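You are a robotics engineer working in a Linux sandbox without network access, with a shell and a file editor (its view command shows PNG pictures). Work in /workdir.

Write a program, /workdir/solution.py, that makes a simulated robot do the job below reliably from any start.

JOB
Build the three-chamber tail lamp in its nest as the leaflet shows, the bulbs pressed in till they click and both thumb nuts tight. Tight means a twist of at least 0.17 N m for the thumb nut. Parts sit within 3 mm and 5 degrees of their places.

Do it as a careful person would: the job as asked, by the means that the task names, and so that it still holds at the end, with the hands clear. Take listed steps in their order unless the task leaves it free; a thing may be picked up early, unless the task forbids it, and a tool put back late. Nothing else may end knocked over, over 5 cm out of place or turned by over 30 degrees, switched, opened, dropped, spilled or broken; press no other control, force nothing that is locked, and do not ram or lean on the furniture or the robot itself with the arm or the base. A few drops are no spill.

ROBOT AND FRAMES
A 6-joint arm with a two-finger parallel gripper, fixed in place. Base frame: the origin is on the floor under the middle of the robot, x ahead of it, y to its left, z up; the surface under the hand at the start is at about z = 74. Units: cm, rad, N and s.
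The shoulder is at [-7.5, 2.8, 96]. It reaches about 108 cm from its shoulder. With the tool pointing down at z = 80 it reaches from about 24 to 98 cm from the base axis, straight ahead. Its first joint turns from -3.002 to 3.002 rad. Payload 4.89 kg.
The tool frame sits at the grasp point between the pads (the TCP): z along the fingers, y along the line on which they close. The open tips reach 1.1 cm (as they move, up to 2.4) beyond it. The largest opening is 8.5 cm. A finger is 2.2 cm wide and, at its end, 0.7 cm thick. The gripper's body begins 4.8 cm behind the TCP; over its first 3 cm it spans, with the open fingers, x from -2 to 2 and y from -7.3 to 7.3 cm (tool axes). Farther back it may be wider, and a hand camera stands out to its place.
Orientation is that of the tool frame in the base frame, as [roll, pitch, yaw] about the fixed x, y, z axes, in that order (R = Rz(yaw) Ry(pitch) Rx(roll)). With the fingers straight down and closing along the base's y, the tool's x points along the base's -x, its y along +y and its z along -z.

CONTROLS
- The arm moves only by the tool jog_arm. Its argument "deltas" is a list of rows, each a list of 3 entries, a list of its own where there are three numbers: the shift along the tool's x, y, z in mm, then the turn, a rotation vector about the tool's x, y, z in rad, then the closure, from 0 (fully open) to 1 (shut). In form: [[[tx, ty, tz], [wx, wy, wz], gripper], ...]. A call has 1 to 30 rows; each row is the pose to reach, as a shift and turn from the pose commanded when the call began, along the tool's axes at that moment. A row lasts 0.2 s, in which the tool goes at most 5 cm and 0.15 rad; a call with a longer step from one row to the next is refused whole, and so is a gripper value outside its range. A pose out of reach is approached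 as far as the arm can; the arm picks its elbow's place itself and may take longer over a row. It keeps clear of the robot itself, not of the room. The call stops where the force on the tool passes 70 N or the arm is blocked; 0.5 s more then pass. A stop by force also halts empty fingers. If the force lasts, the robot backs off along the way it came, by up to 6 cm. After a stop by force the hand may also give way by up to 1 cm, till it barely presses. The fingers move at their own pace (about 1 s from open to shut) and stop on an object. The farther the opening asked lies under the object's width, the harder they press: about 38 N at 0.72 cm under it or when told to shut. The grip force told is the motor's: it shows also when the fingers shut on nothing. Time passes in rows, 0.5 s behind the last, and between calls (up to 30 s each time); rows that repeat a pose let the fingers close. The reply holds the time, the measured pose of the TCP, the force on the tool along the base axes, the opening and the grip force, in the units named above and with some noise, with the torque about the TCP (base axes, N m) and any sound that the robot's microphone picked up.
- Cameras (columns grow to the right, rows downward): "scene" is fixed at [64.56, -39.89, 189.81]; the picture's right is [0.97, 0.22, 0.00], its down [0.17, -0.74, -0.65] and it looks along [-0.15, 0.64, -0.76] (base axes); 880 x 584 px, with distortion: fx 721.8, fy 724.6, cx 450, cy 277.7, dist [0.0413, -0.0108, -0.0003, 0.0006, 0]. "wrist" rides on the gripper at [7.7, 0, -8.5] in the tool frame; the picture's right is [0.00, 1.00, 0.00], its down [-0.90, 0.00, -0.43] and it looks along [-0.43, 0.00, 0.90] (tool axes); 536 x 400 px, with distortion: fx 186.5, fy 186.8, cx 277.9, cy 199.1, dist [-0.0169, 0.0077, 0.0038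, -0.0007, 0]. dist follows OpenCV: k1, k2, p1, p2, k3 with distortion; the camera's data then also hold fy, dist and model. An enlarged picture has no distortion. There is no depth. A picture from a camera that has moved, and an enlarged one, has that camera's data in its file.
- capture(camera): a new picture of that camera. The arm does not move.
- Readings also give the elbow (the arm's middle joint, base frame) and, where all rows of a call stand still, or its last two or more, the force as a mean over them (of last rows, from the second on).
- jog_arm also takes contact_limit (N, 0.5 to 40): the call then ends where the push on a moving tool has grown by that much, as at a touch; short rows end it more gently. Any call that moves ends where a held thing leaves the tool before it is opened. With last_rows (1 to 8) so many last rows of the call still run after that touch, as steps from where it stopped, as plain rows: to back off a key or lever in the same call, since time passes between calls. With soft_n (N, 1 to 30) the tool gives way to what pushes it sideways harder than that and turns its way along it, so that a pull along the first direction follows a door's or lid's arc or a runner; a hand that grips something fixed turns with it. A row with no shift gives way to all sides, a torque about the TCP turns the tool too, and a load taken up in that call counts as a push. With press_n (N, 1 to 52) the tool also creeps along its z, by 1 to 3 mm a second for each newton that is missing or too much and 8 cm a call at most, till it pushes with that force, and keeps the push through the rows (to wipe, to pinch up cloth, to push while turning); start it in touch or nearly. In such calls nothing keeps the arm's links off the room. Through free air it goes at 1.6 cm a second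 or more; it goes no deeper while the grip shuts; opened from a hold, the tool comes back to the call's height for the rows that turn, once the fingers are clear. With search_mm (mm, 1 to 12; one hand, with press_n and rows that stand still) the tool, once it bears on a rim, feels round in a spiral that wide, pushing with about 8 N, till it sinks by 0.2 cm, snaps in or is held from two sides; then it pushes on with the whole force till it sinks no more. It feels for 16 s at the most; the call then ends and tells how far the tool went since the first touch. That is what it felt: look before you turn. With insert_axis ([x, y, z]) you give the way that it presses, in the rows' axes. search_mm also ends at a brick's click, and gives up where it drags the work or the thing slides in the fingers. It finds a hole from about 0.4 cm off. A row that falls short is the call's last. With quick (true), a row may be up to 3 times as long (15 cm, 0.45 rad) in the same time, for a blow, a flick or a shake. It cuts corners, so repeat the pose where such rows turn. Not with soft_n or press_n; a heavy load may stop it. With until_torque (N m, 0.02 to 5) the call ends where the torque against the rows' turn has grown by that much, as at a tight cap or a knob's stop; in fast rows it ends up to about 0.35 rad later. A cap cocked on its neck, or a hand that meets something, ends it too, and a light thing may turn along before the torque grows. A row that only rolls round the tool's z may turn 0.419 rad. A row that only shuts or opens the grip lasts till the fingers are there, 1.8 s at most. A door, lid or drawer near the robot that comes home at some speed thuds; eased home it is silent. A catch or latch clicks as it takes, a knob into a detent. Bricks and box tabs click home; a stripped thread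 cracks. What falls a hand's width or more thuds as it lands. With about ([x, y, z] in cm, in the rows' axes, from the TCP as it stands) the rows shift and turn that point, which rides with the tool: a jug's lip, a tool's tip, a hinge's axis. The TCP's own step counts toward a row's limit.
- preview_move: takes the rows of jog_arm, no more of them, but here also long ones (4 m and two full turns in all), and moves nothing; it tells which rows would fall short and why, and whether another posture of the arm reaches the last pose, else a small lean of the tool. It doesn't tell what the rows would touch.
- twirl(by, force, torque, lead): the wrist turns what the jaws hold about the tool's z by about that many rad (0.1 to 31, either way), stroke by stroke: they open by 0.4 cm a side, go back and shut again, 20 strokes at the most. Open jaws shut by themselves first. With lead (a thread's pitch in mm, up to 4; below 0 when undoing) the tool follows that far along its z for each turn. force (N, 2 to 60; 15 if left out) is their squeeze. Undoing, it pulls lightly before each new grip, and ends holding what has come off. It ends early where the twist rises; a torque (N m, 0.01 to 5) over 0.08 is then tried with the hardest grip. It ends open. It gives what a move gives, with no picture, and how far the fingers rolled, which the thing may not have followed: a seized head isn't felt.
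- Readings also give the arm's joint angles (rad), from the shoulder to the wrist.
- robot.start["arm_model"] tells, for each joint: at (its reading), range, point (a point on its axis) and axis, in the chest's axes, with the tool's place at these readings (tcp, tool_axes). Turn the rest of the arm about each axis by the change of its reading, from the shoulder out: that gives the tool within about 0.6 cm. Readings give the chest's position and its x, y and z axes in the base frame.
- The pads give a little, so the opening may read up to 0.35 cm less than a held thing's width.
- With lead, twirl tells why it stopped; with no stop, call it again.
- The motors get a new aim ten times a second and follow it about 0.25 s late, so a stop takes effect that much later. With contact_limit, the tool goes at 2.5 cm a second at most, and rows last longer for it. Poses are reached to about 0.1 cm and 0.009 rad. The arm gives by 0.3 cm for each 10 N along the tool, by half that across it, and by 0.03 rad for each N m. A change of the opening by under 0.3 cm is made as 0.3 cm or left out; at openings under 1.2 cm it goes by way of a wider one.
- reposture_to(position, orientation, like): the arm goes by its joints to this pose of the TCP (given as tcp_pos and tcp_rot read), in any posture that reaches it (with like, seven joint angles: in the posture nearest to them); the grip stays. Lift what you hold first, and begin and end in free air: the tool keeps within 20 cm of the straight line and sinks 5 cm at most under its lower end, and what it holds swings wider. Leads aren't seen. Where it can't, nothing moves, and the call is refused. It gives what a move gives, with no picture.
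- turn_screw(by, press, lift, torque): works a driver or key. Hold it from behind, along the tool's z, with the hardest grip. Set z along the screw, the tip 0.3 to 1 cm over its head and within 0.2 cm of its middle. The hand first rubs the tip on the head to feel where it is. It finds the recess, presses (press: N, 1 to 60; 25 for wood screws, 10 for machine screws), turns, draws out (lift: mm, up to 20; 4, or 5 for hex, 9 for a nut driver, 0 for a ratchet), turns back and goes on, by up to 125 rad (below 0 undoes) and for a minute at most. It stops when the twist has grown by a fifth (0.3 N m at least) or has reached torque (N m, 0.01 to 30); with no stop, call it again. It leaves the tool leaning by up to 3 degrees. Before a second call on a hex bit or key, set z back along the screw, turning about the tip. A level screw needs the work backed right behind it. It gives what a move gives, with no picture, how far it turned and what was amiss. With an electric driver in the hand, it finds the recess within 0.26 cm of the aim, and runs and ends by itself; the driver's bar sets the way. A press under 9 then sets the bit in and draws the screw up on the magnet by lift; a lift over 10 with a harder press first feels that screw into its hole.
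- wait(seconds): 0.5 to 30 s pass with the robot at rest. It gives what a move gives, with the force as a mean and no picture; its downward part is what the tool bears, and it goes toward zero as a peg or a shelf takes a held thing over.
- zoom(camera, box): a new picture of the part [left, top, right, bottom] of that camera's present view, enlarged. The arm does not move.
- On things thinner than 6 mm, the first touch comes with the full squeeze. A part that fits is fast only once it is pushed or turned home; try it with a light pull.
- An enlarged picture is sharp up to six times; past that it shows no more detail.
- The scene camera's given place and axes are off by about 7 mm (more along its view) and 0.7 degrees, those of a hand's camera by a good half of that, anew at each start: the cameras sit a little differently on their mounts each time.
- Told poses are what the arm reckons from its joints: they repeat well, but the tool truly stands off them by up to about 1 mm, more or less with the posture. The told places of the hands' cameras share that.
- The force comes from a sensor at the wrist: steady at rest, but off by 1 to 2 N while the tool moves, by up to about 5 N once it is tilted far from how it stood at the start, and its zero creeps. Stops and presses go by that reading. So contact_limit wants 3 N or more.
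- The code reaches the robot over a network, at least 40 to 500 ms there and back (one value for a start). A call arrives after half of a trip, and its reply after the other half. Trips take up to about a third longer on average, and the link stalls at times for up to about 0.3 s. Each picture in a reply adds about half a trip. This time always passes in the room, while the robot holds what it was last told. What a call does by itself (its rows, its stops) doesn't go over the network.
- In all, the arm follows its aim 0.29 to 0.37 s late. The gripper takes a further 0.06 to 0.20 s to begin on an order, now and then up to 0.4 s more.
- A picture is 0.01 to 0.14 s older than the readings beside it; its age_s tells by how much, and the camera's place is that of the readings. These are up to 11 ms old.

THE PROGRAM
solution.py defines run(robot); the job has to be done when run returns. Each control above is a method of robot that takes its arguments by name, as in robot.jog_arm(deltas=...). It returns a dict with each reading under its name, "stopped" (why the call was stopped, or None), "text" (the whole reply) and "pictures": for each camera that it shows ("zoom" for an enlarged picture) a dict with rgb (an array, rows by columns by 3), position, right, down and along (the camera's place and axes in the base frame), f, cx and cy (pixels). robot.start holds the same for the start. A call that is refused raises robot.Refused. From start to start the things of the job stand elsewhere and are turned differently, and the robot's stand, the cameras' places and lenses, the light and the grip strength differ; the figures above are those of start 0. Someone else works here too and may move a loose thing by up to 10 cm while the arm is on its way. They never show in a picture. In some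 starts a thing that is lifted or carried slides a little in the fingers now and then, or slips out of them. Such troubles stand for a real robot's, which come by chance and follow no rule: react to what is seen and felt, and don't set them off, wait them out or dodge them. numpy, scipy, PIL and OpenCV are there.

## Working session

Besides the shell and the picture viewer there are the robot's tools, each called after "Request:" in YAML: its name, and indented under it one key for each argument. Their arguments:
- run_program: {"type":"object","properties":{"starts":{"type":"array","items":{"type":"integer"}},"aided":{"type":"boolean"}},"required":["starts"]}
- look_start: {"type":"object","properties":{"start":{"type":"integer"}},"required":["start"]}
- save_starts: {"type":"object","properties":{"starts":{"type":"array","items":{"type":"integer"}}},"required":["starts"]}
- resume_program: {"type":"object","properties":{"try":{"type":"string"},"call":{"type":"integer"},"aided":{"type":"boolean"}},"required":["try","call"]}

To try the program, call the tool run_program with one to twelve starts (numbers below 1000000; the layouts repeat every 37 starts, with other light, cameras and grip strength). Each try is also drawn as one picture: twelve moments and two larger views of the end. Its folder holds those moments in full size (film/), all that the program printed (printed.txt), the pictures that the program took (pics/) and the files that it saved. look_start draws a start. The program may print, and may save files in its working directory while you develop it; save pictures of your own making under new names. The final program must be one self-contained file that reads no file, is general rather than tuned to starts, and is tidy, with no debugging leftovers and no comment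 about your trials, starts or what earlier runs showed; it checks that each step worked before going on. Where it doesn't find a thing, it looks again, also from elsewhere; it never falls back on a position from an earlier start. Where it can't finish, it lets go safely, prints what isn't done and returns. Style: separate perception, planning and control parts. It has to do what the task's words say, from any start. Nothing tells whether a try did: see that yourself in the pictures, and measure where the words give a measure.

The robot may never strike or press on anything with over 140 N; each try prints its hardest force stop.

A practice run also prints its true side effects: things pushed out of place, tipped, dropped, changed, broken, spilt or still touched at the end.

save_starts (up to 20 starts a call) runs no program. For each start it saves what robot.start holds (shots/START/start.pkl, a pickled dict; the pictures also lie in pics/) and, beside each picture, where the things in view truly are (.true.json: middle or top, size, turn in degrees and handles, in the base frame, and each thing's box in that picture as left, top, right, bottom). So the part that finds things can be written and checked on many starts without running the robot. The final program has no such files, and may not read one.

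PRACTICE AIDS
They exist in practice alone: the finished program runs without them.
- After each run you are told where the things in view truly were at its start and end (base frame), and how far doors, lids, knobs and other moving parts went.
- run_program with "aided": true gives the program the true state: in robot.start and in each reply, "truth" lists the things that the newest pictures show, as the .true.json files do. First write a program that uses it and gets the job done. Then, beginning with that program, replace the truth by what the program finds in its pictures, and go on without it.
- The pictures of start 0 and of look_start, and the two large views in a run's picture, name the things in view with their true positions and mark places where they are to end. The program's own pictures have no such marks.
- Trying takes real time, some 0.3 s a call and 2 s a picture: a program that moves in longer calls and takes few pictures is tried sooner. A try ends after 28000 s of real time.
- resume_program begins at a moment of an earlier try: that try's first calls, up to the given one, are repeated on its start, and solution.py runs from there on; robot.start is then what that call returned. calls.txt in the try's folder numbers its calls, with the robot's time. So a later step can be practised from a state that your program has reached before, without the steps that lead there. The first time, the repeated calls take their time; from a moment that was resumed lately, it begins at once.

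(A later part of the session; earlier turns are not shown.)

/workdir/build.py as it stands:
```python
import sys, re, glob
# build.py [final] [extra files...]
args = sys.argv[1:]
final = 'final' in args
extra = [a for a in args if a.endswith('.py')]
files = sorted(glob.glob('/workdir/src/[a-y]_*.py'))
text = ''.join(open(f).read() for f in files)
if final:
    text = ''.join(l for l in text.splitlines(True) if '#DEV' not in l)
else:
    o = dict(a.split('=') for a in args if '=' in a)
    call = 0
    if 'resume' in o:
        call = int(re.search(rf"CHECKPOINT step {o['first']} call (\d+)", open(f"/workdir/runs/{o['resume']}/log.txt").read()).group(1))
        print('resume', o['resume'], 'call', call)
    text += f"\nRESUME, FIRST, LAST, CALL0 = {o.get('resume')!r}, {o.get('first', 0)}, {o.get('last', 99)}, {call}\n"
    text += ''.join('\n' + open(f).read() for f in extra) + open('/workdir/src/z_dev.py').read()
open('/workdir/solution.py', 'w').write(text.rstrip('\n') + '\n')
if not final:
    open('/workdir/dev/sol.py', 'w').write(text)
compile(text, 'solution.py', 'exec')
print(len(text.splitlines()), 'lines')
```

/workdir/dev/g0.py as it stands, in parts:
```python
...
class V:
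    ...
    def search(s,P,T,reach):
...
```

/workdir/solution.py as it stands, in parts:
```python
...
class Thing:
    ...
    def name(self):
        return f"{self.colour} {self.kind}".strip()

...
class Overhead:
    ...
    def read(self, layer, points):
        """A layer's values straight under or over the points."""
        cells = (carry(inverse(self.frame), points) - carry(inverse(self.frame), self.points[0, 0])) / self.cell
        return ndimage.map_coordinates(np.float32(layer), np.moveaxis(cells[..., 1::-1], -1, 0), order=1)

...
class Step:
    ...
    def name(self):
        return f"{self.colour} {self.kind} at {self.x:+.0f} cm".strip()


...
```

```bash
cd /workdir && cat src/c_find.py src/c_find2.py
```

```text
# ======================================================================================
# Perception: finding things on the bench
# ======================================================================================

class Tints:
    """Soft colour classes of an image, whose brightness and colour cast are judged by the green mat in it."""
    MAT = np.array([47.0, 85.0, 81.0], np.float32)

    def __init__(self, image, valid=True):
        image = np.asarray(image, np.float32)
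        red, green, blue = np.moveaxis(image, -1, 0)
        greenness = (green - red) / (green + red + 12)
        likely = (greenness > 0.09) & (blue < 1.2 * green) & (blue > 0.65 * green) & valid
        if likely.sum() > 100:
            likely &= greenness > 0.6 * np.percentile(greenness[likely], 85)
            red, green, blue = np.moveaxis(image * self.MAT / np.median(image[likely], axis=0), -1, 0)
        self.light = (red + green + blue) / self.MAT.sum()
        self.blue = ramp(blue / (green + 4), 1.2, 1.45) * ramp(blue / (red + 4), 1.3, 1.7)
        self.mat = ramp((green - red) / (green + red + 12), 0.08, 0.16) * (1 - self.blue)
        warm = ramp((red - blue) / (red + blue + 12), 0.17, 0.32)
        hue = (green - blue) / np.maximum(red - blue, 1)
        self.red = warm * (1 - ramp(hue, 0.12, 0.26))
        self.yellow = warm * ramp(hue, 0.58, 0.7)
        self.orange = warm - self.red - self.yellow
        self.grey = np.clip(1 - self.mat - self.blue - warm, 0, 1)
        self.dark = self.grey * (1 - ramp(self.light, 0.9, 1.4))
        self.pale = self.grey - self.dark
        self.white = self.grey * ramp(self.light, 1.2, 1.7)


def ramp(value, low, high):
    return np.clip((value - low) / (high - low), 0, 1)


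class Overhead:
    """Views warped onto a level rectangle; each cell comes from the view that sees it most steeply."""

    def __init__(self, views, frame, halves, cell, hidden=()):
        self.views, self.frame, self.cell = views, frame, cell
        x, y = np.meshgrid(*[np.arange(-int(half / cell), int(half / cell) + 1) * cell for half in halves])
        self.points = carry(frame, np.dstack([x, y, 0 * x]))
        self.pixels = [view.project(self.points).astype(np.float32) for view in views]
        merits = [np.zeros(x.shape)]
        for view, pixels in zip(views, self.pixels):
            covered = cv2.dilate(np.uint8(view.cover([*view.blockers, *hidden])), np.ones((5, 5)))
            free = view.shows(self.points) & (cv2.remap(covered, pixels, None, cv2.INTER_NEAREST) == 0)
            merits.append(free * unit(view.eye - self.points)[..., 2])
        self.owner = np.argmax(merits, 0) - 1
        self.valid = self.owner >= 0
        self.image = self.gather([view.smooth for view in views])
        self.tints = Tints(self.image, self.valid)

    def gather(self, images):
        chart = np.zeros(self.valid.shape + images[0].shape[2:], np.float32)
        for index, (image, pixels) in enumerate(zip(images, self.pixels)):
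            own = self.owner == index
            chart[own] = cv2.remap(np.float32(image), pixels, None, cv2.INTER_LINEAR)[own]
        return chart

    def cover(self, solids, margin=0.0):
        """The cells in which these solids show."""
        return self.grown(self.gather([view.cover(solids) for view in self.views]) > 0.5, margin)

    def grown(self, mask, margin):
        return cv2.distanceTransform(np.uint8(~mask), cv2.DIST_L2, 3) <= margin / self.cell

    def read(self, layer, points):
        """A layer's values straight under or over the points."""
        cells = (carry(inverse(self.frame), points) - carry(inverse(self.frame), self.points[0, 0])) / self.cell
        return ndimage.map_coordinates(np.float32(layer), np.moveaxis(cells[..., 1::-1], -1, 0), order=1)

    def bench(self):
        """The cells within the outline of the mat."""
        mat = cv2.morphologyEx(np.uint8((self.tints.mat > 0.7) & self.valid), cv2.MORPH_OPEN, np.ones((7, 7)))
        if mat.any():
            cv2.fillConvexPoly(mat, cv2.convexHull(cv2.findNonZero(mat)), 1)
        return self.valid & ~self.grown(mat == 0, 0.5)

    def matches(self, layer, stencil, least):
        """Slides and turns a stencil over a layer; gives the poses at which it scores best, best first."""
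        steps = np.arange(-int(stencil.half / self.cell), int(stencil.half / self.cell) + 1) * self.cell
        x, y = np.meshgrid(steps, steps)
        angles = np.arange(0, max(stencil.period, 1e-3), 0.9 / stencil.half)
        scores = np.array([cv2.filter2D(np.float32(layer), -1,
                                        stencil.weights(x * np.cos(a) + y * np.sin(a), y * np.cos(a) - x * np.sin(a)),
                                        borderType=cv2.BORDER_CONSTANT) for a in angles])
        best = scores.max(0)
        found = []
        while best.max() > least and len(found) < 4:
            cell = np.unravel_index(best.argmax(), best.shape)
            axes = self.frame[:3, :3] @ rot_z(angles[scores[:, cell[0], cell[1]].argmax()])
            found.append((float(best[cell]), make_pose(self.points[cell], axes)))
            offsets = np.abs((self.points - self.points[cell]) @ axes)
            best[(offsets[..., 0] < 0.8 * stencil.length) & (offsets[..., 1] < 0.8 * stencil.width)] = 0
        return found


@dataclass
class Stencil:
    """How a part shows from above: a rounded bar of one tint, with a hole over each chamber if hole > 0."""
    kind: str
    colour: str
    tint: str
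    length: float
    width: float
    corner: float = 0.3
    hole: float = 0.0
    lift: float = 0.0

    @property
    def half(self):
        return np.hypot(self.length, self.width) / 2 + 1

    @property
    def period(self):
        return 0.0 if self.length == self.width else np.pi

    def weights(self, x, y):
        beyond = np.abs([x, y]) - np.reshape([self.length, self.width], (2, 1, 1)) / 2 + self.corner
        outside = np.linalg.norm(np.maximum(beyond, 0), axis=0) + np.minimum(beyond.max(0), 0) - self.corner
        in_hole = np.max([self.hole - np.hypot(x - middle, y) for middle in CHAMBERS.values()], 0)
        body = (outside < -0.15) & ((in_hole < -0.15) | (self.hole == 0))
        gaps = [mask for mask in ((outside > 0.35) & (outside < 1.0), in_hole > 0.2) if mask.any()]
        return np.float32(body / body.sum() - sum(mask / mask.sum() for mask in gaps) / len(gaps))


# From large to small: each group is sought in what the groups before it leave unexplained.
STENCILS = [
    [Stencil("gasket", "", "grey", 26, 5.6, hole=1.97, lift=REST_HEIGHT),
     Stencil("bezel", "", "grey", 26, 5.6, hole=2.33, lift=REST_HEIGHT),
     Stencil("reflector", "", "pale", 16.4, 4.4, hole=1.5), Stencil("rack", "", "white", 15, 4)],
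    [Stencil("lens", colour, colour, 4.9, 4.9, 2.45) for colour in CHAMBERS],
    [Stencil("nut", "", "dark", 2.4, 2.4, 1.2), Stencil("bulb", "orange", "orange", 2.3, 2.0, 0.9),
     Stencil("bulb", "clear", "pale", 2.9, 2.0, 0.9)],
]


def best_views(views, point, count=2):
    """The views that show the point most steeply."""
    showing = [view for view in views if view.shows(point, 12) and not any(
        solid.hides(view.eye, point[None])[0] for solid in view.blockers)]
    return sorted(showing, key=lambda view: -unit(view.eye - point)[2])[:count]


def fit_level(kind, views, guess, reach):
    """The pose and support of a part that lies level near the guess."""
    shape = SHAPES[kind]
    start = best_shift(shape, views, guess, np.eye(3)[:2], reach) if reach > 0.45 else None
    return fit_pose(shape, views, guess, (1, 1, 0.02, 0.002, 0.002, 0.1), reach=min(reach, 0.5), start=start)


def silhouette_matches(thing, view, guesses, hidden):
    """The guesses, each slid to where its silhouette covers the most that is not mat; best first."""
    chart = Overhead([view], make_pose(guesses[0][:3, 3]), (thing.shape.radius + 2.5,) * 2, 0.1, hidden)
    tints = chart.tints
    stuff = (1 - 2 * tints.mat) * chart.valid
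    tinted = (tints.orange - tints.grey) * chart.valid * (thing.colour == "orange")
    near = np.linalg.norm(chart.points - chart.frame[:3, 3], axis=2) < 1.6
    found = []
    for guess in guesses:
        solids = [solid.at(guess) for solid in thing.shape.solids]
        score = sum(cv2.filter2D(np.float32(layer), -1, np.float32(chart.cover(part)), borderType=cv2.BORDER_CONSTANT)
                    for layer, part in ((stuff, solids), (0.5 * tinted, solids[-1:]))) * near
        cell = np.unravel_index(score.argmax(), score.shape)
        found.append((score[cell], shifted(guess, chart.points[cell] - chart.frame[:3, 3])))
    return [pose for _, pose in sorted(found, key=lambda each: -each[0])]


def fit_lying_bulb(bulb, views, table_z, hidden, thorough):
    """The pose and support of a bulb on its side; thorough also finds its roll, and its slope if it leans."""
    place = (*bulb.position[:2], table_z + 0.97)
    guesses = [make_pose(place, rot_z(angle) @ rot_y(np.pi / 2 + 0.05) @ rot_z(0.4))
               for angle in np.arange(0, 2 * np.pi, np.pi / 12)]
    matches = silhouette_matches(bulb, views[0], guesses, hidden)
    reversed_match = next(pose for pose in matches if pose[:3, 2] @ matches[0][:3, 2] < 0)
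    starts = [pose @ spun(rot_z(roll)) for pose in (matches[0], reversed_match)
              for roll in np.arange(4 if thorough else 1) * np.pi / 4]
    spread = (0.5, 0.5, 0.2, 0.3, 0.2, 0.3) if thorough else (0.5, 0.5, 0.03, 0.3, 0.03, 0.3)
    fits = [fit_pose(bulb.shape, views, start, spread, rot_z(heading(start[:3, 2])), 0.35) for start in starts]
    pose, support = max(fits, key=lambda fit: fit[1])
    return fit_roll(pose, views) if thorough else (pose, support)


def fit_roll(pose, views):
    """A bulb's pose and support with the roll at which its blade's edges and area match best."""
    shape = SHAPES["bulb"]
    blade = Shape(shape.solids[:1], bulk=shape.solids)
    poses = [pose @ spun(rot_z(roll)) for roll in np.arange(45) * np.pi / 45]
    scores = np.array([edge_support(blade, views, rolled) for rolled in poses])
    for view in views:
        tints = Tints(view.smooth)
        hidden = view.cover([*view.blockers, *[solid.at(pose) for solid in shape.solids[1:]]])
        stuff = (1 - 2 * tints.mat - 2 * tints.blue) * ~hidden * (view.local(pose[:3, 3])[2] / view.focal[0]) ** 2
        scores += [0.4 * stuff[view.cover([blade.solids[0].at(rolled)])].sum() for rolled in poses]
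    return fit_pose(shape, views, poses[scores.argmax()], (0.1, 0.1, 0.1, 0.05, 0.05, 0.05), reach=0.08)


def fit_sighting(stencil, pose, views, table_z, hidden):
    """The part as fitted where its stencil matched."""
    thing = Thing(stencil.kind, pose, stencil.colour)
    if stencil.kind == "bulb":
        fits = [fit_lying_bulb(thing, views, table_z, hidden, False)]
    else:
        fits = [fit_level(stencil.kind, views, make_pose((*pose[:2, 3], table_z + lift), pose[:3, :3]), 0.8)
                for lift in {stencil.lift, 0.0}]
    thing.pose, thing.support = max(fits, key=lambda fit: fit[1])
    if thing.colour:
        thing.colour = colour_of(thing, views[0])
    return thing


def colour_of(thing, view):
    """The colour that a bulb or a lens shows within its outline."""
    glass = thing.shape.solids[-1].at(thing.pose)
    inside = view.cover([Solid(glass.middle + 0.8 * (glass.corners - glass.middle))])
    tints = Tints(view.smooth)
    orange, red = (tints.orange + tints.yellow)[inside].sum(), tints.red[inside].sum()
    if orange + red < 0.25 * inside.sum():
        return "clear" if thing.kind == "bulb" else "white"
    return "red" if thing.kind == "lens" and red > orange else "orange"


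def still_there(thing, views):
    """Whether the views bear out that the part lies where it did."""
    if not views:
        return True
    pose, support = fit_pose(thing.shape, views, thing.pose, (0.15, 0.15, 0.03, 0.01, 0.01, 0.03), reach=0.25)
    dbg("    check", thing.name, round(support, 2), round(flat_distance(pose[:3, 3], thing.position), 2))  #DEV
    return support > 0.5 and flat_distance(pose[:3, 3], thing.position) < 0.4


def find_things(chart, table_z, known=()):
    """The parts that the chart shows on the bench besides the known ones, and solids for whatever else is there."""
    free = chart.bench() & ~chart.cover([solid for thing in known for solid in thing.bulk()], 0.3)
    things = []
    for group in STENCILS:
        sightings = []
        hidden = [solid for thing in (*known, *things) for solid in thing.bulk()]
        for stencil in group:
            tint = getattr(chart.tints, stencil.tint) * free
            if tint.sum() * chart.cell ** 2 < 0.25 * stencil.length * stencil.width:
                continue
            for score, pose in chart.matches(np.where(chart.valid, tint, 0.25), stencil, 0.42):
                views = best_views(chart.views, pose[:3, 3])
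                if views:
                    thing = fit_sighting(stencil, pose, views, table_z, hidden)
                    dbg("    sighting", thing.name, brief(thing.pose), round(score, 2), round(thing.support, 2))  #DEV
                    sightings.append((score + thing.support, thing))
        for merit, thing in sorted(sightings, key=lambda each: -each[0]):
            area = chart.cover(thing.bulk())
            if merit > 1.2 and thing.support > 0.45 and (area & free).sum() > 0.6 * area.sum():
                things.append(thing)
                free &= ~chart.grown(area, 0.3)
    return things, find_clutter(chart, free, table_z)


def find_clutter(chart, free, table_z):
    """Prisms over the patches that are not mat: the rests, the bin, or a part in an odd position."""
    stuff = cv2.morphologyEx(np.uint8(free & (chart.tints.mat < 0.3)), cv2.MORPH_OPEN, np.ones((3, 3)))
    depth = cv2.distanceTransform(stuff, cv2.DIST_L2, 3) * chart.cell
    labels, count = ndimage.label(stuff)
    solids = []
    for label in range(1, count + 1):
        patch = labels == label
        if patch.sum() * chart.cell ** 2 > 0.4:
            height = np.clip(2 * depth[patch].max() + 0.3, REST_HEIGHT, 8)
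            if height < 4.8 and (chart.tints.yellow + chart.tints.blue)[patch].mean() > 0.5:
                height = REST_HEIGHT
            rim = chart.points[patch][:, :2]
            solids.append(Solid([(x, y, table_z + z) for x, y in rim[ConvexHull(rim).vertices] for z in (0, height)]))
    return solids


def find_nest(view, around, half):
    """The nest's rough pose, from its orange, red and white sockets in a row on black; None if unseen."""
    top = TABLE_Z + NEST_THICKNESS + SOCKET_TOP - 0.3
    chart = Overhead([view], make_pose((around[0], around[1], top)), (half, half), 0.25)
    tints = chart.tints

    def spots(layer):
        smooth = cv2.GaussianBlur(layer * chart.valid, (0, 0), 2)
        return chart.points[(smooth > 0.35) & (smooth == ndimage.maximum_filter(smooth, 9))]

    def share(layer, pose, offsets):
        return chart.read(layer * chart.valid, view.on_level(view.project(carry(pose, offsets)), top)).mean()

    best = (0.62, None)
    for red, orange in itertools.product(spots(tints.red), spots(tints.orange)):
        if abs(flat_distance(red, orange) - 6) < 0.9:
            pose = make_pose(red, rot_z(heading(red - orange)))
            housing = [(x, y, -0.3) for x in (-9.5, -4, -2, 2, 4, 9.5) for y in (-1.5, 0, 1.5)]
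            score = min(share(tints.grey, pose, housing), share(tints.white, pose, ring(0.55, 0, 6, 8)) + 0.4,
                        share(1 - tints.white, pose, housing) + 0.25,
                        share(tints.mat, pose, [(x, y, -3) for x in range(-16, 17, 2) for y in (-7.5, 7.5)]) + 0.3)
            best = max(best, (score, pose), key=lambda each: each[0])
    return None if best[1] is None else shifted(best[1], UP * (TABLE_Z + NEST_THICKNESS - top))


def find_leaflet(views, nest, guess=None):
    """The leaflet's pose on the bench beyond the nest, from its white margin against the mat; None if unseen."""
    tints = [Tints(view.smooth) for view in views]
    free = [np.float32(~view.cover(view.blockers)) for view in views]
    slope = unit(np.array([0, 14.7, 26.7]))
    rim = np.array([(x, 0, 0, 1) for x in range(-20, 21, 2)]
                   + [(x, up, -np.sign(x), 0) for x in (-21, 21) for up in range(1, 11)], float)
    best, spans, count = np.array([0.0, 22.0, 0.0]), np.array([20.0, 14.0, 0.5]), 21
    if guess is not None:
        guess = inverse(nest) @ guess
        best, spans, count = np.r_[guess[:2, 3], heading(guess[:3, 0])], spans / 4, 11
    for band in (1.2, 0.6, 0.3):
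        steps = np.array(list(itertools.product(np.linspace(-1, 1, count), repeat=3)))
        trials = best + steps * spans
        score = -0.004 * (steps ** 2).sum(1)
        for side, tint in ((band, "grey"), (-band, "mat")):
            probes = (rim[:, :1] + side * rim[:, 2:3]) * (1, 0, 0) + (rim[:, 1:2] + side * rim[:, 3:]) * slope
            points = probes @ turn(trials[:, 2:] * UP).transpose(0, 2, 1)
            points = carry(nest, points + np.c_[trials[:, :2], np.full(len(trials), -NEST_THICKNESS)][:, None])
            seen = [view.sample(mask, points) * view.shows(points) for view, mask in zip(views, free)]
            votes = [view.sample(2 * getattr(each, tint) - 1, points) for view, each in zip(views, tints)]
            score = score + ((np.array(votes) * seen).sum(0) / np.maximum(sum(seen), 1)).mean(1) / 2
        best, spans = trials[score.argmax()], spans / 3
    dbg("   leaflet score", score.max(), best)  #DEV
    return nest @ make_pose((best[0], best[1], -NEST_THICKNESS), rot_z(best[2])) if score.max() > 0.3 else None


def fit_held(thing, view, leeway):
    """The pose and support of a part between the pads, and whether it has slid or swung in their plane.

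    One view says little of depth, so the depth in the fingers is kept unless the part has plainly moved.
    """
    shape, guess, axes = thing.shape, thing.pose, view.tool[:3, :3]
    steady = fit_pose(shape, [view], guess, (0.1, 0.05, 0.01, 0.004, 0.005, 0.02), axes, 0.25)
    spread = (0.2, 0.05, 0.2, 0.01, 0.1, 0.02)
    fits = [fit_pose(shape, [view], guess, spread, axes, 0.25)]
    if fits[0][1] < 0.7:
        pads = view.tool @ make_pose((0, 0, 1.5))
        for angle in np.linspace(-0.45, 0.45, 11):
            start = best_shift(shape, [view], pads @ spun(rot_y(angle)) @ inverse(pads) @ guess, axes.T[::2], 0.9)
            fits.append(fit_pose(shape, [view], start, spread, axes, 0.25))
    loose = max(fits, key=lambda fit: fit[1])
    for name, (pose, support) in (("steady", steady), ("loose", loose)):  #DEV
        dbg("   held", name, round(support, 2), axes.T @ (pose - guess)[:3, 3], axes.T @ turn_vector(pose[:3, :3] @ guess[:3, :3].T))  #DEV
    slid = loose[1] > steady[1] + 0.1 or abs((steady[0] - guess)[:3, 3] @ axes[:, 0]) > leeway
    return (*(loose if slid else steady), slid)


# ======================================================================================
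# Perception: a part that lies anyhow
# ======================================================================================

def changes(view, before, z):
    """The pixels that differ from an earlier view from the same place; what both show lies near the height z."""
    pixels = np.dstack(np.meshgrid(*[np.arange(size) for size in view.size]))
    earlier = before.sample(before.smooth, view.on_level(pixels, z))
    unknown = earlier.sum(2) == 0
    earlier *= np.median((view.smooth / (earlier + 1))[~unknown], axis=0)
    slack = np.ones((5, 5))
    gap = np.maximum(view.smooth - cv2.dilate(earlier, slack), cv2.erode(earlier, slack) - view.smooth)
    return (gap > 5 + 0.1 * earlier).any(2) | unknown


class Trace:
    """How ill each pixel of a view fits a sought part: not at all on unexplained patches of its tint, most on the mat."""

    def __init__(self, view, thing, known, changed=True):
        self.view = view
        tints = Tints(view.smooth)
        scale = view.focal[0] / np.linalg.norm(thing.position - view.eye)
        tint = next(each.tint for group in STENCILS for each in group
                    if (each.kind, each.colour) == (thing.kind, thing.colour))
        covered = view.cover([*view.blockers, *known])
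        fresh = (cv2.distanceTransform(np.uint8(~covered), cv2.DIST_L2, 3) > 0.15 * scale) & changed
        likely = cv2.morphologyEx(np.uint8(fresh & (getattr(tints, tint) > 0.5)), cv2.MORPH_OPEN, np.ones((3, 3)))
        labels = ndimage.label(likely)[0]
        largest = 2.5 * np.prod(np.sort(np.ptp(thing.shape.corners, axis=0))[1:]) * scale ** 2
        likely[np.bincount(labels.ravel())[labels] > largest] = 0
        distance = cv2.distanceTransform(1 - likely, cv2.DIST_L2, 3).clip(0, 1e4) / scale
        weight = np.select([(tints.mat > 0.5) & ~covered, fresh & (tints.blue + tints.yellow < 0.5)], [1.0, 0.3], 0.5)
        self.fit = np.float32(0.5 - weight * distance / (distance + 0.3))

    def misfit(self, points):
        return 0.5 - self.view.sample(self.fit, points)


def probe_points(shape):
    """About a hundred points on the part's rims and corners."""
    points = np.vstack([solid.corners for solid in shape.solids] + [shape.edges[:, :3]])
    chosen = [0]
    gaps = np.full(len(points), np.inf)
    while len(chosen) < 100:
        gaps = np.minimum(gaps, np.linalg.norm(points - points[chosen[-1]], axis=1))
        chosen.append(gaps.argmax())
    return points[chosen]


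def silhouette_poses(thing, traces, reach, table_z):
    """Unlike poses within reach of the part's last place in which it would explain the traces, best first.

    Random poses on the likely spots are bettered by ever smaller random steps.
    """
    dice = np.random.default_rng(0)
    probes = probe_points(thing.shape)
    middle = probes.mean(0)
    probes = probes - middle
    arms = np.sqrt((probes ** 2).sum(1).mean() - (probes ** 2).mean(0))

    def misfit(places, axes):
        points = probes @ axes.transpose(0, 2, 1) + places[:, None]
        sunk = np.maximum(table_z - points[..., 2].min(1), 0)
        return np.mean([trace.misfit(points).mean(1) for trace in traces], 0) + 0.5 * sunk

    across = np.arange(-reach, reach, 0.4)
    spots = box_corners(thing.position[0] + across, thing.position[1] + across, table_z + np.arange(0.3, 9, 0.4))
    spots = spots.reshape(len(across), -1, 3)
    costs = np.mean([trace.misfit(spots) for trace in traces], 0)
    if costs.min() > 0.35:
        return []
    count = 12000
    axes = Rotation.from_quat(dice.normal(size=(count, 4))).as_matrix()
    if thing.kind in PLATES:
        axes = turn(dice.uniform(-np.pi, np.pi, (count, 1)) * UP) @ turn(dice.normal(size=(count, 3)) * (0.5, 0.12, 0))
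    places = dice.choice(spots[costs < costs.min() + 0.1], count)
    places -= np.einsum("nij,nj->ni", axes, dice.choice(probes, count))
    costs = misfit(places, axes)
    for keep, stride in zip(np.geomspace(400, 60, 30).astype(int), np.geomspace(0.6, 0.03, 30)):
        best = np.repeat(np.argsort(costs)[:keep], 8)
        steps = dice.normal(size=(len(best), 6)) * stride * (np.arange(len(best)) % 8 > 0)[:, None]
        places, axes = places[best] + steps[:, :3], axes[best] @ turn(steps[:, 3:] / arms)
        costs = misfit(places, axes)
        best = costs.reshape(keep, 8).argmin(1) + 8 * np.arange(keep)
        places, axes, costs = places[best], axes[best], costs[best]
    poses = []
    for index in np.argsort(costs):
        pose = make_pose(places[index] - axes[index] @ middle, axes[index])
        if len(poses) < 8 and all(mismatch(thing.kind, pose, other) > 0.35 for other in poses):
            poses.append(pose)
    return poses


def mismatch(kind, pose, other):
    """How far the part's points lie apart in two poses, its symmetries aside."""
    corners = SHAPES[kind].corners
    relative = inverse(other) @ pose
    relative = relative @ spun(rot_z(-heading(relative[:3, 0]) if kind in ROUND else np.pi * (relative[0, 0] < 0)))
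    return float(np.linalg.norm(carry(relative, corners) - corners, axis=1).max())


def fit_anyhow(thing, traces, reach, solids, table_z, hints=()):
    """The pose and support of a part that has tumbled or leans. It has to rest on the bench or on one of the solids."""
    views = [trace.view for trace in traces]
    probes = probe_points(thing.shape)
    middle = thing.shape.solids[-1].middle * (0, 0, 1)
    turning_over = make_pose(2 * middle, rot_x(np.pi))

    def fit(start):
        if thing.kind in ("gasket", "bezel") and start[2, 2] < 0:
            start = start @ turning_over
        pose, support = fit_pose(thing.shape, views, start, (0.5, 0.5, 0.5, 0.2, 0.2, 0.2), reach=0.4)
        points = carry(pose, probes)
        misfit = np.mean([trace.misfit(points[None]).mean() for trace in traces])
        gap = np.min([points[:, 2] - table_z] + [solid.distance(points) for solid in solids])
        dbg("      guess", brief(pose), "support %.2f misfit %.2f gap %.2f" % (support, misfit, gap))  #DEV
        return support - misfit - 0.3 * min(abs(gap), 0.6), pose, support

    starts = silhouette_poses(thing, traces, reach, table_z)
    if starts and thing.kind not in PLATES:
        starts += [start @ turning_over for start in starts[:4]]
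        starts += [make_pose((*carry(starts[0], middle)[:2], table_z))] * (thing.kind in ROUND)
    best = max([(0.0, thing.pose, 0.0), *map(fit, [*starts, *hints])], key=lambda each: each[0])
    if thing.kind == "bulb" and 0 < best[2] < 0.75:
        swung = [make_pose(best[1][:3, 3], axes) for axes in Rotation.create_group("I").as_matrix()[::2]]
        best = max([best, *map(fit, swung)], key=lambda each: each[0])
    for step in np.random.default_rng(0).normal(size=(12 if 0 < best[2] < 0.75 else 0, 6)) * 0.35:
        start = best[1] @ make_pose(step[:3], turn(step[3:] / np.ptp(probes, axis=0)[[1, 0, 0]]))
        best = max(best, fit(start), key=lambda each: each[0])
    return best[1:]
```

```bash
cd /workdir && cat src/d_plan.py src/e_ctl.py
```

```text
# ======================================================================================
# Planning: kinematics, clearance and routes
# ======================================================================================

class Kinematics:
    """The arm's six turning joints, from the model that the robot gives at its start."""
    ELBOW_BEND = 0.3
    LIMIT_MARGIN = 0.06

    def __init__(self, start):
        model = start["arm_model"]
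        self.moving = [i for i, axis in enumerate(model["axis"]) if np.linalg.norm(axis) > 0.5]
        self.home = np.array(model["at"])[self.moving]
        self.points = np.array(model["point"])[self.moving] + start["chest position"]
        self.axes = unit(np.array(model["axis"])[self.moving])
        self.limits = np.array(model["range"])[self.moving] + [self.LIMIT_MARGIN, -self.LIMIT_MARGIN]
        self.limits[2, 0] = self.ELBOW_BEND
        self.tool = make_pose(start["tcp_pos"], Rotation.from_euler("xyz", start["tcp_rot"]).as_matrix())

    def forward(self, joints):
        """For rows of joint angles: the tool's poses, and each joint's point and axis."""
        motion = np.tile(np.eye(4), (len(joints), 1, 1))
        points, axes = [], []
        for point, axis, angles in zip(self.points, self.axes, (joints - self.home).T):
            points.append(motion[:, :3, :3] @ point + motion[:, :3, 3])
            axes.append(motion[:, :3, :3] @ axis)
            step = np.tile(np.eye(4), (len(joints), 1, 1))
            step[:, :3, :3] = turn(angles[:, None] * axis)
            step[:, :3, 3] = point - step[:, :3, :3] @ point
            motion = motion @ step
        return motion @ self.tool, np.stack(points, 1), np.stack(axes, 1)

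    def solve(self, poses, seeds=None):
        """Joint angles for the poses in the arm's posture of the start, and which are within range."""
        poses = np.array(poses)
        if seeds is None:
            seeds = np.tile(self.home, (len(poses), 1))
            offsets = poses[:, :3, 3] - self.points[0]
            seeds[:, 0] += wrap(np.arctan2(offsets[:, 1], offsets[:, 0]) - heading(self.tool[:3, 3] - self.points[0]))
            left = turn_vector(self.forward(seeds)[0][:, :3, :3].transpose(0, 2, 1) @ poses[:, :3, :3])
            seeds[:, 5] += left[:, 2]
        joints = np.array(seeds)
        for _ in range(30):
            reached, points, axes = self.forward(joints)
            error = np.c_[poses[:, :3, 3] - reached[:, :3, 3],
                          30 * turn_vector(poses[:, :3, :3] @ reached[:, :3, :3].transpose(0, 2, 1))]
            if np.abs(error).max() < 0.01:
                break
            rates = np.concatenate([np.cross(axes, reached[:, None, :3, 3] - points), 30 * axes], 2)
            step = np.linalg.solve(rates @ rates.transpose(0, 2, 1) + 0.5 * np.eye(6), rates @ error[..., None])[..., 0]
            joints += step / np.maximum(1, np.abs(step).max(1, keepdims=True) / 0.4)
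            joints[:, 2] = np.maximum(joints[:, 2], 0.1)
        joints[:, 5] = wrap(joints[:, 5])
        within = ((joints > self.limits[:, 0]) & (joints < self.limits[:, 1])).all(1)
        return joints, within & (np.abs(error).max(1) < 0.05) & (np.abs(np.sin(joints[:, 4])) > 0.35)

    def links(self, joints):
        """For rows of joint angles: points along the middle of the forearm and of the three housings of the wrist."""
        _, points, axes = self.forward(joints)
        corner = points[:, 4] + ((points[:, 5] - points[:, 4]) * axes[:, 4]).sum(1, keepdims=True) * axes[:, 4]
        spans = [(points[:, 2], points[:, 3], np.linspace(0, 1, 11)), (points[:, 3], points[:, 4], np.linspace(-0.3, 1, 6)),
                 (points[:, 4], corner, np.linspace(-0.25, 1, 5)), (corner, points[:, 5], np.linspace(-0.25, 0.5, 4))]
        return np.hstack([a[:, None] + shares[:, None] * (b - a)[:, None] for a, b, shares in spans])

    def reaches(self, poses):
        return self.solve(poses)[1]

    def outward(self, point):
        """The level direction from the arm's first axis to the point."""
        return level(heading(point - self.points[0]))


def surface_points(solid, spacing):
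    points = []
    for a, b, c in solid.corners[ConvexHull(solid.corners).simplices]:
        count = int(np.ceil(max(np.linalg.norm(b - a), np.linalg.norm(c - a), np.linalg.norm(c - b)) / spacing))
        shares = np.array([(i, j) for i in range(count + 1) for j in range(count + 1 - i)]) / count
        points.append(a + shares @ np.array([b - a, c - a]))
    points = np.vstack([solid.corners] + points)
    return points[np.unique(np.round(points / spacing * 1.5), axis=0, return_index=True)[1]]


class Clearance:
    """Tells how much room the hand, and what it holds, has among the obstacles."""
    SPACINGS = (0.4, 0.6, 1.0) * 2 + (1.3,) * 4
    MARGINS = (0.0, 0.03, 0.25) * 2 + (0.5,) * 4
    LINK_RADIUS = 6.8
    hands = {}

    def __init__(self, obstacles, floor=TABLE_Z):
        self.obstacles, self.floor = obstacles, floor

    @classmethod
    def hand(cls, opening):
        """Points on the hand, each with the margin that it needs."""
        key = round(opening, 1)
        if key not in cls.hands:
            clouds = [surface_points(solid, spacing) for solid, spacing in zip(hand_solids(key), cls.SPACINGS)]
            margins = np.repeat(cls.MARGINS, [len(cloud) for cloud in clouds])
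            cls.hands[key] = np.c_[np.vstack(clouds), margins]
        return cls.hands[key]

    def of_points(self, points, margins=0.0, enough=3.0):
        margins = np.broadcast_to(margins, len(points))
        room = min(enough, (points[:, 2] - margins).min() - self.floor)
        for solid in self.obstacles:
            near = np.linalg.norm(points - solid.middle, axis=1) - margins < solid.radius + room
            if near.any():
                room = min(room, (solid.distance(points[near]) - margins[near]).min())
        return room

    def clears(self, links):
        """Which of the arm's postures, given by points along its links, touch nothing."""
        rooms = [links[..., 2] - self.floor]
        rooms += [np.maximum(solid.distance(links), np.linalg.norm(links - solid.middle, axis=-1) - solid.radius)
                  for solid in self.obstacles]
        return np.min(rooms, axis=(0, 2)) > self.LINK_RADIUS

    def of_hand(self, poses, opening, load=None):
        """The least room over the poses; load is a cloud of points in the tool's frame."""
        cloud = self.hand(opening)
        if load is not None:
            cloud = np.vstack([cloud, np.c_[load, np.zeros(len(load))]])
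        return min(self.of_points(carry(pose, cloud[:, :3]), cloud[:, 3]) for pose in poses)


def straight(start, end, count):
    """count poses on the straight way from start (left out) to end."""
    rotation = turn_vector(start[:3, :3].T @ end[:3, :3])
    return [make_pose(start[:3, 3] + (end[:3, 3] - start[:3, 3]) * share, start[:3, :3] @ turn(rotation * share))
            for share in np.arange(1, count + 1) / count]


class Router:
    """Finds ways through free air, as poses one control row apart."""
    STEP, TURN_STEP = 3.5, 0.135
    LOOSE_THING_HEIGHT = 4.6

    def __init__(self, kinematics):
        self.kinematics = kinematics

    def leg(self, start, end, clearance):
        """A straight move that starts and ends gently; the tool turns as its joints allow. None if the arm cannot."""
        ends, within = self.kinematics.solve([start, end])
        if not within[1]:
            return None
        shift = end[:3, 3] - start[:3, 3]
        shares = np.linspace(0, 1, 41)
        for_turn = self.kinematics.forward(ends[0] + shares[:, None] * (ends[1] - ends[0]))[0][:, :3, :3]
        rate = np.linalg.norm(turn_vector(for_turn[:-1].transpose(0, 2, 1) @ for_turn[1:]), axis=1).max() * 40
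        count = int(np.ceil(max(np.linalg.norm(shift) / self.STEP, rate / self.TURN_STEP, 0.5))) + 1
        speeds = np.r_[0.5, np.ones(count - 2), 0.5]
        shares = np.cumsum(speeds) / speeds.sum()
        seeds = ends[0] + shares[:, None] * (ends[1] - ends[0])
        poses = self.kinematics.forward(seeds)[0]
        poses[:, :3, 3] = start[:3, 3] + shares[:, None] * shift
        poses[-1] = end
        joints, within = self.kinematics.solve(poses, seeds)
        clear = clearance.clears(self.kinematics.links(joints))
        within = (within | (shares < 0.3)) & (clear | (np.cumsum(clear) == 0) & (shift[2] > 0))
        return list(poses) if within.all() and np.abs(joints - seeds)[:, 5].max() < 1 else None

    def route(self, start, goal, clearance, opening, load=None):
        """The lowest clear way: up, across and down, if need be by a point nearer to the arm's foot."""
        ends = clearance.of_hand([start], opening, load), clearance.of_hand([goal], opening, load)
        far = flat_distance(start[:3, 3], goal[:3, 3]) > 8
        cruise = Clearance(clearance.obstacles, clearance.floor + (self.LOOSE_THING_HEIGHT if far else 0))
        low = min(start[2, 3], goal[2, 3])
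        for inward, rise in itertools.product((0, 12, 25), (0, 1.5, 3, 5, 8, 12, 18, 28)):
            first, last = (shifted(pose, UP * max(0, low + rise - pose[2, 3])) for pose in (start, goal))
            stations = [first, last]
            if inward:
                halfway = self.kinematics.forward(self.kinematics.solve(stations)[0].mean(0)[None])[0][0]
                middle = (first[:3, 3] + last[:3, 3]) / 2
                stations.insert(1, make_pose(middle - inward * self.kinematics.outward(middle), halfway[:3, :3]))
            legs = [(start, first, clearance, ends[0] - 0.1), (last, goal, clearance, ends[1] - 0.1)]
            legs[1:1] = [(a, b, cruise, 0.8) for a, b in zip(stations, stations[1:])]
            way = []
            for a, b, checker, needed in legs:
                if np.allclose(a, b):
                    continue
                poses = self.leg(a, b, clearance)
                if poses is None or checker.of_hand(poses, opening, load) < min(needed, 0.8):
                    break
                way += poses + [b]
            else:
                return way or [goal]
        return None


def hand_down(facing, lean=0.0, roll=0.0):
    """The tool's axes with its camera looking towards facing; lean swings the fingers that way too."""
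    return rot_z(facing) @ rot_y(-lean) @ rot_x(roll) @ np.diag([-1.0, 1.0, -1.0])


def viewpoint(point, distance, facing, slant, row_angle=0.3):
    """The tool's pose that sets the camera at this distance from the point, slant off the vertical.

    The point then shows row_angle over the picture's middle, clear of the fingers.
    """
    axes = hand_down(facing, slant + row_angle - angle_between(CAMERA_IN_TOOL[:3, 2], UP))
    eye = point + distance * (np.cos(slant) * UP - np.sin(slant) * level(facing))
    return make_pose(eye - axes @ CAMERA_IN_TOOL[:3, 3], axes)


# ======================================================================================
# Control
# ======================================================================================

class Setback(Exception):
    """A step did not work out; it may be tried again."""


class Impasse(Exception):
    """The job cannot go on."""


def ask(robot, control, **arguments):
    try:
        return getattr(robot, control)(**arguments)
    except robot.Refused as refusal:
        raise Setback(f"the robot refused: {refusal}") from refusal


class Arm:
    """Moves the tool to poses in the base frame and keeps the newest readings."""
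    MAX_ROWS = 30
    GIVE = 0.035

    def __init__(self, robot):
        self.robot = robot
        self.asked_opening = FULL_OPENING
        self.clicks = 0
        self.note(robot.start)

    def note(self, reading):
        self.reading = reading
        self.clicks += any(sound in reading["text"].partition("heard")[2] for sound in ("snap", "click"))
        self.pose = make_pose(reading["tcp_pos"], Rotation.from_euler("xyz", reading["tcp_rot"]).as_matrix())

    @property
    def opening(self):
        return float(np.clip(self.reading["grip_width"], 0, FULL_OPENING))

    @property
    def force(self):
        return np.array(self.reading["ft_force"], float)

    def jog(self, poses, **options):
        """One call through the poses; tells why it stopped, or None."""
        here = inverse(self.pose)
        closure = float(np.clip(1 - self.asked_opening / FULL_OPENING, 0, 1))
        steps = [here @ pose for pose in poses]
        rows = [[(10 * step[:3, 3]).tolist(), turn_vector(step[:3, :3]).tolist(), closure] for step in steps]
        self.note(ask(self.robot, "jog_arm", deltas=rows, **options))
        return self.reading["stopped"]

    def follow(self, poses):
        """Goes along a way through free air."""
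        for first in range(0, len(poses), self.MAX_ROWS):
            stop = self.jog(poses[first:first + self.MAX_ROWS])
            if stop:
                raise Setback(f"the move was stopped: {stop}")

    def line(self, goal, step=1.5):
        turning = np.linalg.norm(turn_vector(self.pose[:3, :3].T @ goal[:3, :3]))
        count = max(np.linalg.norm(goal[:3, 3] - self.pose[:3, 3]) / step, turning / 0.1, 1)
        return straight(self.pose, goal, int(np.ceil(count)))

    def move(self, goal, step=1.5):
        self.follow(self.line(goal, step) + [goal])

    def shift(self, offset, step=1.5):
        self.move(shifted(self.pose, offset), step)

    def settle(self, goal):
        """Moves to the goal; the joints stick and slip, so a miss to the side is worth another try or two."""
        self.move(goal)
        for _ in range(3):
            if flat_distance(self.pose[:3, 3], goal[:3, 3]) < 0.05:
                break
            self.jog(straight(self.pose, goal, 3)[1:2] * 2)

    def feel(self, goal, limit, step=0.3):
        """Goes straight to the goal unless something pushes back by limit N; tells whether it was stopped."""
        step = max(step, np.linalg.norm(goal[:3, 3] - self.pose[:3, 3]) / (self.MAX_ROWS - 2))
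        return bool(self.jog(self.line(goal, step) + [goal], contact_limit=limit))

    def press(self, force, spot=None, wobble=0.0, **options):
        """Pushes down with this force. The tool, which gives sideways under load, stays over the spot or circles it."""
        pose = self.pose if spot is None else make_pose((*spot[:2], self.pose[2, 3]), self.pose[:3, :3])
        circling = [shifted(pose, wobble * level(row * np.pi / 6)) for row in range(18 if wobble else 0)]
        return self.jog(circling + [pose] * 8, press_n=force, insert_axis=(-self.pose[2, :3]).tolist(), **options)

    def slide(self, offset, force):
        """Moves sideways while pushing down with this force; it ends where something stands in the way."""
        self.jog(self.line(shifted(self.pose, offset), 0.25), press_n=force, contact_limit=15,
                 insert_axis=(-self.pose[2, :3]).tolist())

    def unload(self):
        """Takes back the push that a press has left."""
        for _ in range(3):
            if self.force[2] > 4:
                self.jog([shifted(self.pose, UP * self.GIVE * self.force[2])] * 2)

    def grip(self, opening):
        self.asked_opening = float(np.clip(opening, 0, FULL_OPENING))
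        self.jog([self.pose] * 3)

    def rest(self, seconds=0.5):
        self.note(ask(self.robot, "wait", seconds=seconds))

    def twirl(self, **options):
        """Turns what stands between the jaws; tells whether the twist has risen to the torque."""
        self.note(ask(self.robot, "twirl", **options))
        self.asked_opening = self.opening
        return "twist" in (self.reading["stopped"] or "")


class Cameras:
    """Takes pictures. The hand camera's views carry the calibrated mount and the hand's own outline."""

    def __init__(self, robot, arm):
        self.robot, self.arm = robot, arm
        self.mount = np.eye(4)
        self.wide = View(robot.start["pictures"]["wrist"])
        self.tool_in_camera = inverse(self.wide.told) @ arm.pose

    def wrist(self, box=None):
        if box is None:
            picture = ask(self.robot, "capture", camera="wrist")["pictures"]["wrist"]
        else:
            picture = ask(self.robot, "zoom", camera="wrist", box=np.rint(box).astype(int).tolist())["pictures"]["zoom"]
        view = View(picture, self.mount)
        view.tool = self.arm.pose = view.told @ self.tool_in_camera
        view.blockers = [solid.at(view.tool) for solid in hand_solids(self.arm.opening)[:7]]
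        return view

    def close_up(self, points, most=6.0):
        """An enlarged picture from the hand's camera that holds these points."""
        self.wide.pose = self.arm.pose @ CAMERA_IN_TOOL @ self.mount
        size = self.wide.size
        pixels = np.clip(self.wide.project(points), 0, size)
        half = size / 2 * np.clip(((np.ptp(pixels, axis=0) + 10) / size).max(), 1 / most, 1)
        middle = np.clip((pixels.min(0) + pixels.max(0)) / 2, half, size - half)
        return self.wrist(np.r_[middle - half, middle + half])

    def panorama(self):
        """Two enlarged pictures of the band over the fingers."""
        width, height = self.wide.size * 0.57
        return [self.wrist((left, 0, left + width, height)) for left in (0, self.wide.size[0] - width)]

    def scene(self):
        return View(ask(self.robot, "capture", camera="scene")["pictures"]["scene"])
```

```bash
cd /workdir && python3 build.py final && awk 'length>120{print FILENAME": "FNR": "length}' solution.py; python3 -m pyflakes solution.py 2>&1 | head; python3 - <<'E'
import ast,re,collections
s=open('solution.py').read()
t=ast.parse(s)
names=collections.Counter(re.findall(r'[A-Za-z_]\w*',re.sub(r'"""[\s\S]*?"""|#.*','',s)))
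for n in ast.walk(t):
    if isinstance(n,(ast.FunctionDef,ast.ClassDef)) and names[n.name]<2: print('unused def',n.name)
    if isinstance(n,ast.Assign):
        for x in n.targets:
            for y in ast.walk(x):
                if isinstance(y,ast.Name) and names[y.id]<2: print('unused name',y.id)
                if isinstance(y,ast.Attribute) and names[y.attr]<2: print('unused attr',y.attr)
    if isinstance(n,ast.FunctionDef):
        used={y.id for b in n.body for y in ast.walk(b) if isinstance(y,ast.Name) and isinstance(y.ctx,ast.Load)}
        for a in n.args.args:
            if a.arg not in used and a.arg not in('self','cls'): print('unused arg',n.name,a.arg)
        for y in ast.walk(n):
            if isinstance(y,ast.Name) and isinstance(y.ctx,ast.Store) and y.id not in used and y.id!='_': print('unused local',n.name,y.id)
# methods only defined
for c in [n for n in t.body if isinstance(n,ast.ClassDef)]:
    for m in c.body:
        if isinstance(m,ast.FunctionDef) and not m.name.startswith('__') and not re.search(r'\.'+m.name+r'\b',s): print('unused method',c.name,m.name)
E
grep -n "#" solution.py | grep -v "# ====" | cut -c1-170; grep -n "\.rest(\|dbg\|show(\|dump(\|brief\|open(" solution.py; sed -n 60,150p src/z_dev.py
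```

```text
2371 lines
solution.py: 252: 121
solution.py: 911: 122
solution.py: 1086: 124
solution.py: 1430: 122
solution.py: 1434: 121
solution.py: 1798: 122
solution.py: 1957: 122
solution.py: 2067: 122
solution.py: 2245: 122
solution.py: 2270: 126
solution.py: 2342: 122
python3.13: No module named pyflakes
unused def run
unused def __post_init__
unused def rest
unused local inspect slid
unused attr bincount
unused arg attempt_withdrawal attempt
unused method Arm rest
20:# Geometry
175:# Part models
183:# Heights over the nest's plate.
192:# A bulb's origin is the middle of its glass; x runs along its blade's width, z to its dome.
322:# Perception: views and edge fitting
555:# Perception: finding things on the bench
680:# From large to small: each group is sought in what the groups before it leave unexplained.
896:# Perception: a part that lies anyhow
1027:# Planning: kinematics, clearance and routes
1232:# Planning: grasps and seats
1345:# How far over its seat a part is clear of all that it goes over.
1347:# How far over its seat the hand lets go of it at the latest.
1482:# Control
1633:# The job: getting to know the bench
1636:# Places over which to look at the bench: x and y in the nest's frame, and how the camera is turned.
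1941:# The job: taking and setting down
2146:# The job: the lamp, step by step
2177:    # Where the fingertips press on the long parts, and how high these points lie over the nest's plate.
        if isinstance(o, Thing):
            return ("thing", dict(o.__dict__))
        if isinstance(o, (list, tuple)):
            return type(o)(slim(x) for x in o)
        if isinstance(o, dict):
            return {k: slim(x) for k, x in o.items()}
        return o
    _pk.dump(slim(obj), open(name + ".pkl", "wb"))


def undump(path):
    def fat(o):
        if isinstance(o, tuple) and len(o) and isinstance(o[0], str) and o[0] == "view":
            v = View.__new__(View)
            v.__dict__.update(o[1])
            v.smooth = cv2.GaussianBlur(v.rgb.astype(np.float32), (0, 0), 0.8)
            v.blockers = [Solid(*s) for s in o[2]]
            return v
        if isinstance(o, tuple) and len(o) and isinstance(o[0], str) and o[0] == "thing":
            return Thing(**o[1])
        if isinstance(o, (list, tuple)):
            return type(o)(fat(x) for x in o)
        if isinstance(o, dict):
            return {k: fat(x) for k, x in o.items()}
        return o
    return fat(_pk.load(open(path, "rb")))


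def brief(pose):
    return f"{pose[:3, 3].round(3)} z{pose[:3, 2].round(3)} h{np.degrees(heading(pose[:3, 0])):.2f}"


def checkpoint(work, index):
    work.arm.rest()
    dbg("CHECKPOINT step", index, "call", work.arm.robot.n)
    plain = lambda o: {k: v for k, v in o.__dict__.items()}
    d = plain(work)
    for k in ("arm", "cameras", "kinematics", "router"):
        d.pop(k)
    d["clutter"] = [s.corners for s in work.clutter]
    c = plain(work.cameras); c.pop("robot"); c.pop("arm")
    dump(f"ck{index}", (d, c, plain(work.kinematics), work.arm.asked_opening))


def restore(work, robot):
    d, c, k, opening = undump(f"/workdir/runs/{RESUME}/ck{FIRST}.pkl")
    work.upset = set()
    work.__dict__.update(d)
    work.clutter = [Solid(s) for s in d["clutter"]]
    work.arm = Arm(robot)
    work.arm.asked_opening = opening
    work.cameras = Cameras.__new__(Cameras)
    work.cameras.__dict__.update(c, robot=robot, arm=work.arm)
    work.kinematics = Kinematics.__new__(Kinematics)
    work.kinematics.__dict__.update(k)
    work.router = Router(work.kinematics)


if RESUME:
    Workplace.__init__ = restore
    Assembly.prepare = lambda self: None
_steps, _do, _withdraw, _index = leaflet_steps, Assembly.do, Assembly.withdraw, [FIRST]
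leaflet_steps = lambda: _steps()[FIRST:LAST + 1]


def _do2(self, step):
    checkpoint(self.work, _index[0])
    _do(self, step)
    _index[0] += 1


def _withdraw2(self):
    checkpoint(self.work, _index[0] if _index[0] > min(LAST, 11) else 99)
    _withdraw(self)
    self.work.cameras.scene()


Assembly.do, Assembly.withdraw = _do2, _withdraw2
_run = run


def run(robot):
    try:
        _run(Recorder(robot))
    except Exception:
        dbg(_tb.format_exc())
        raise
```

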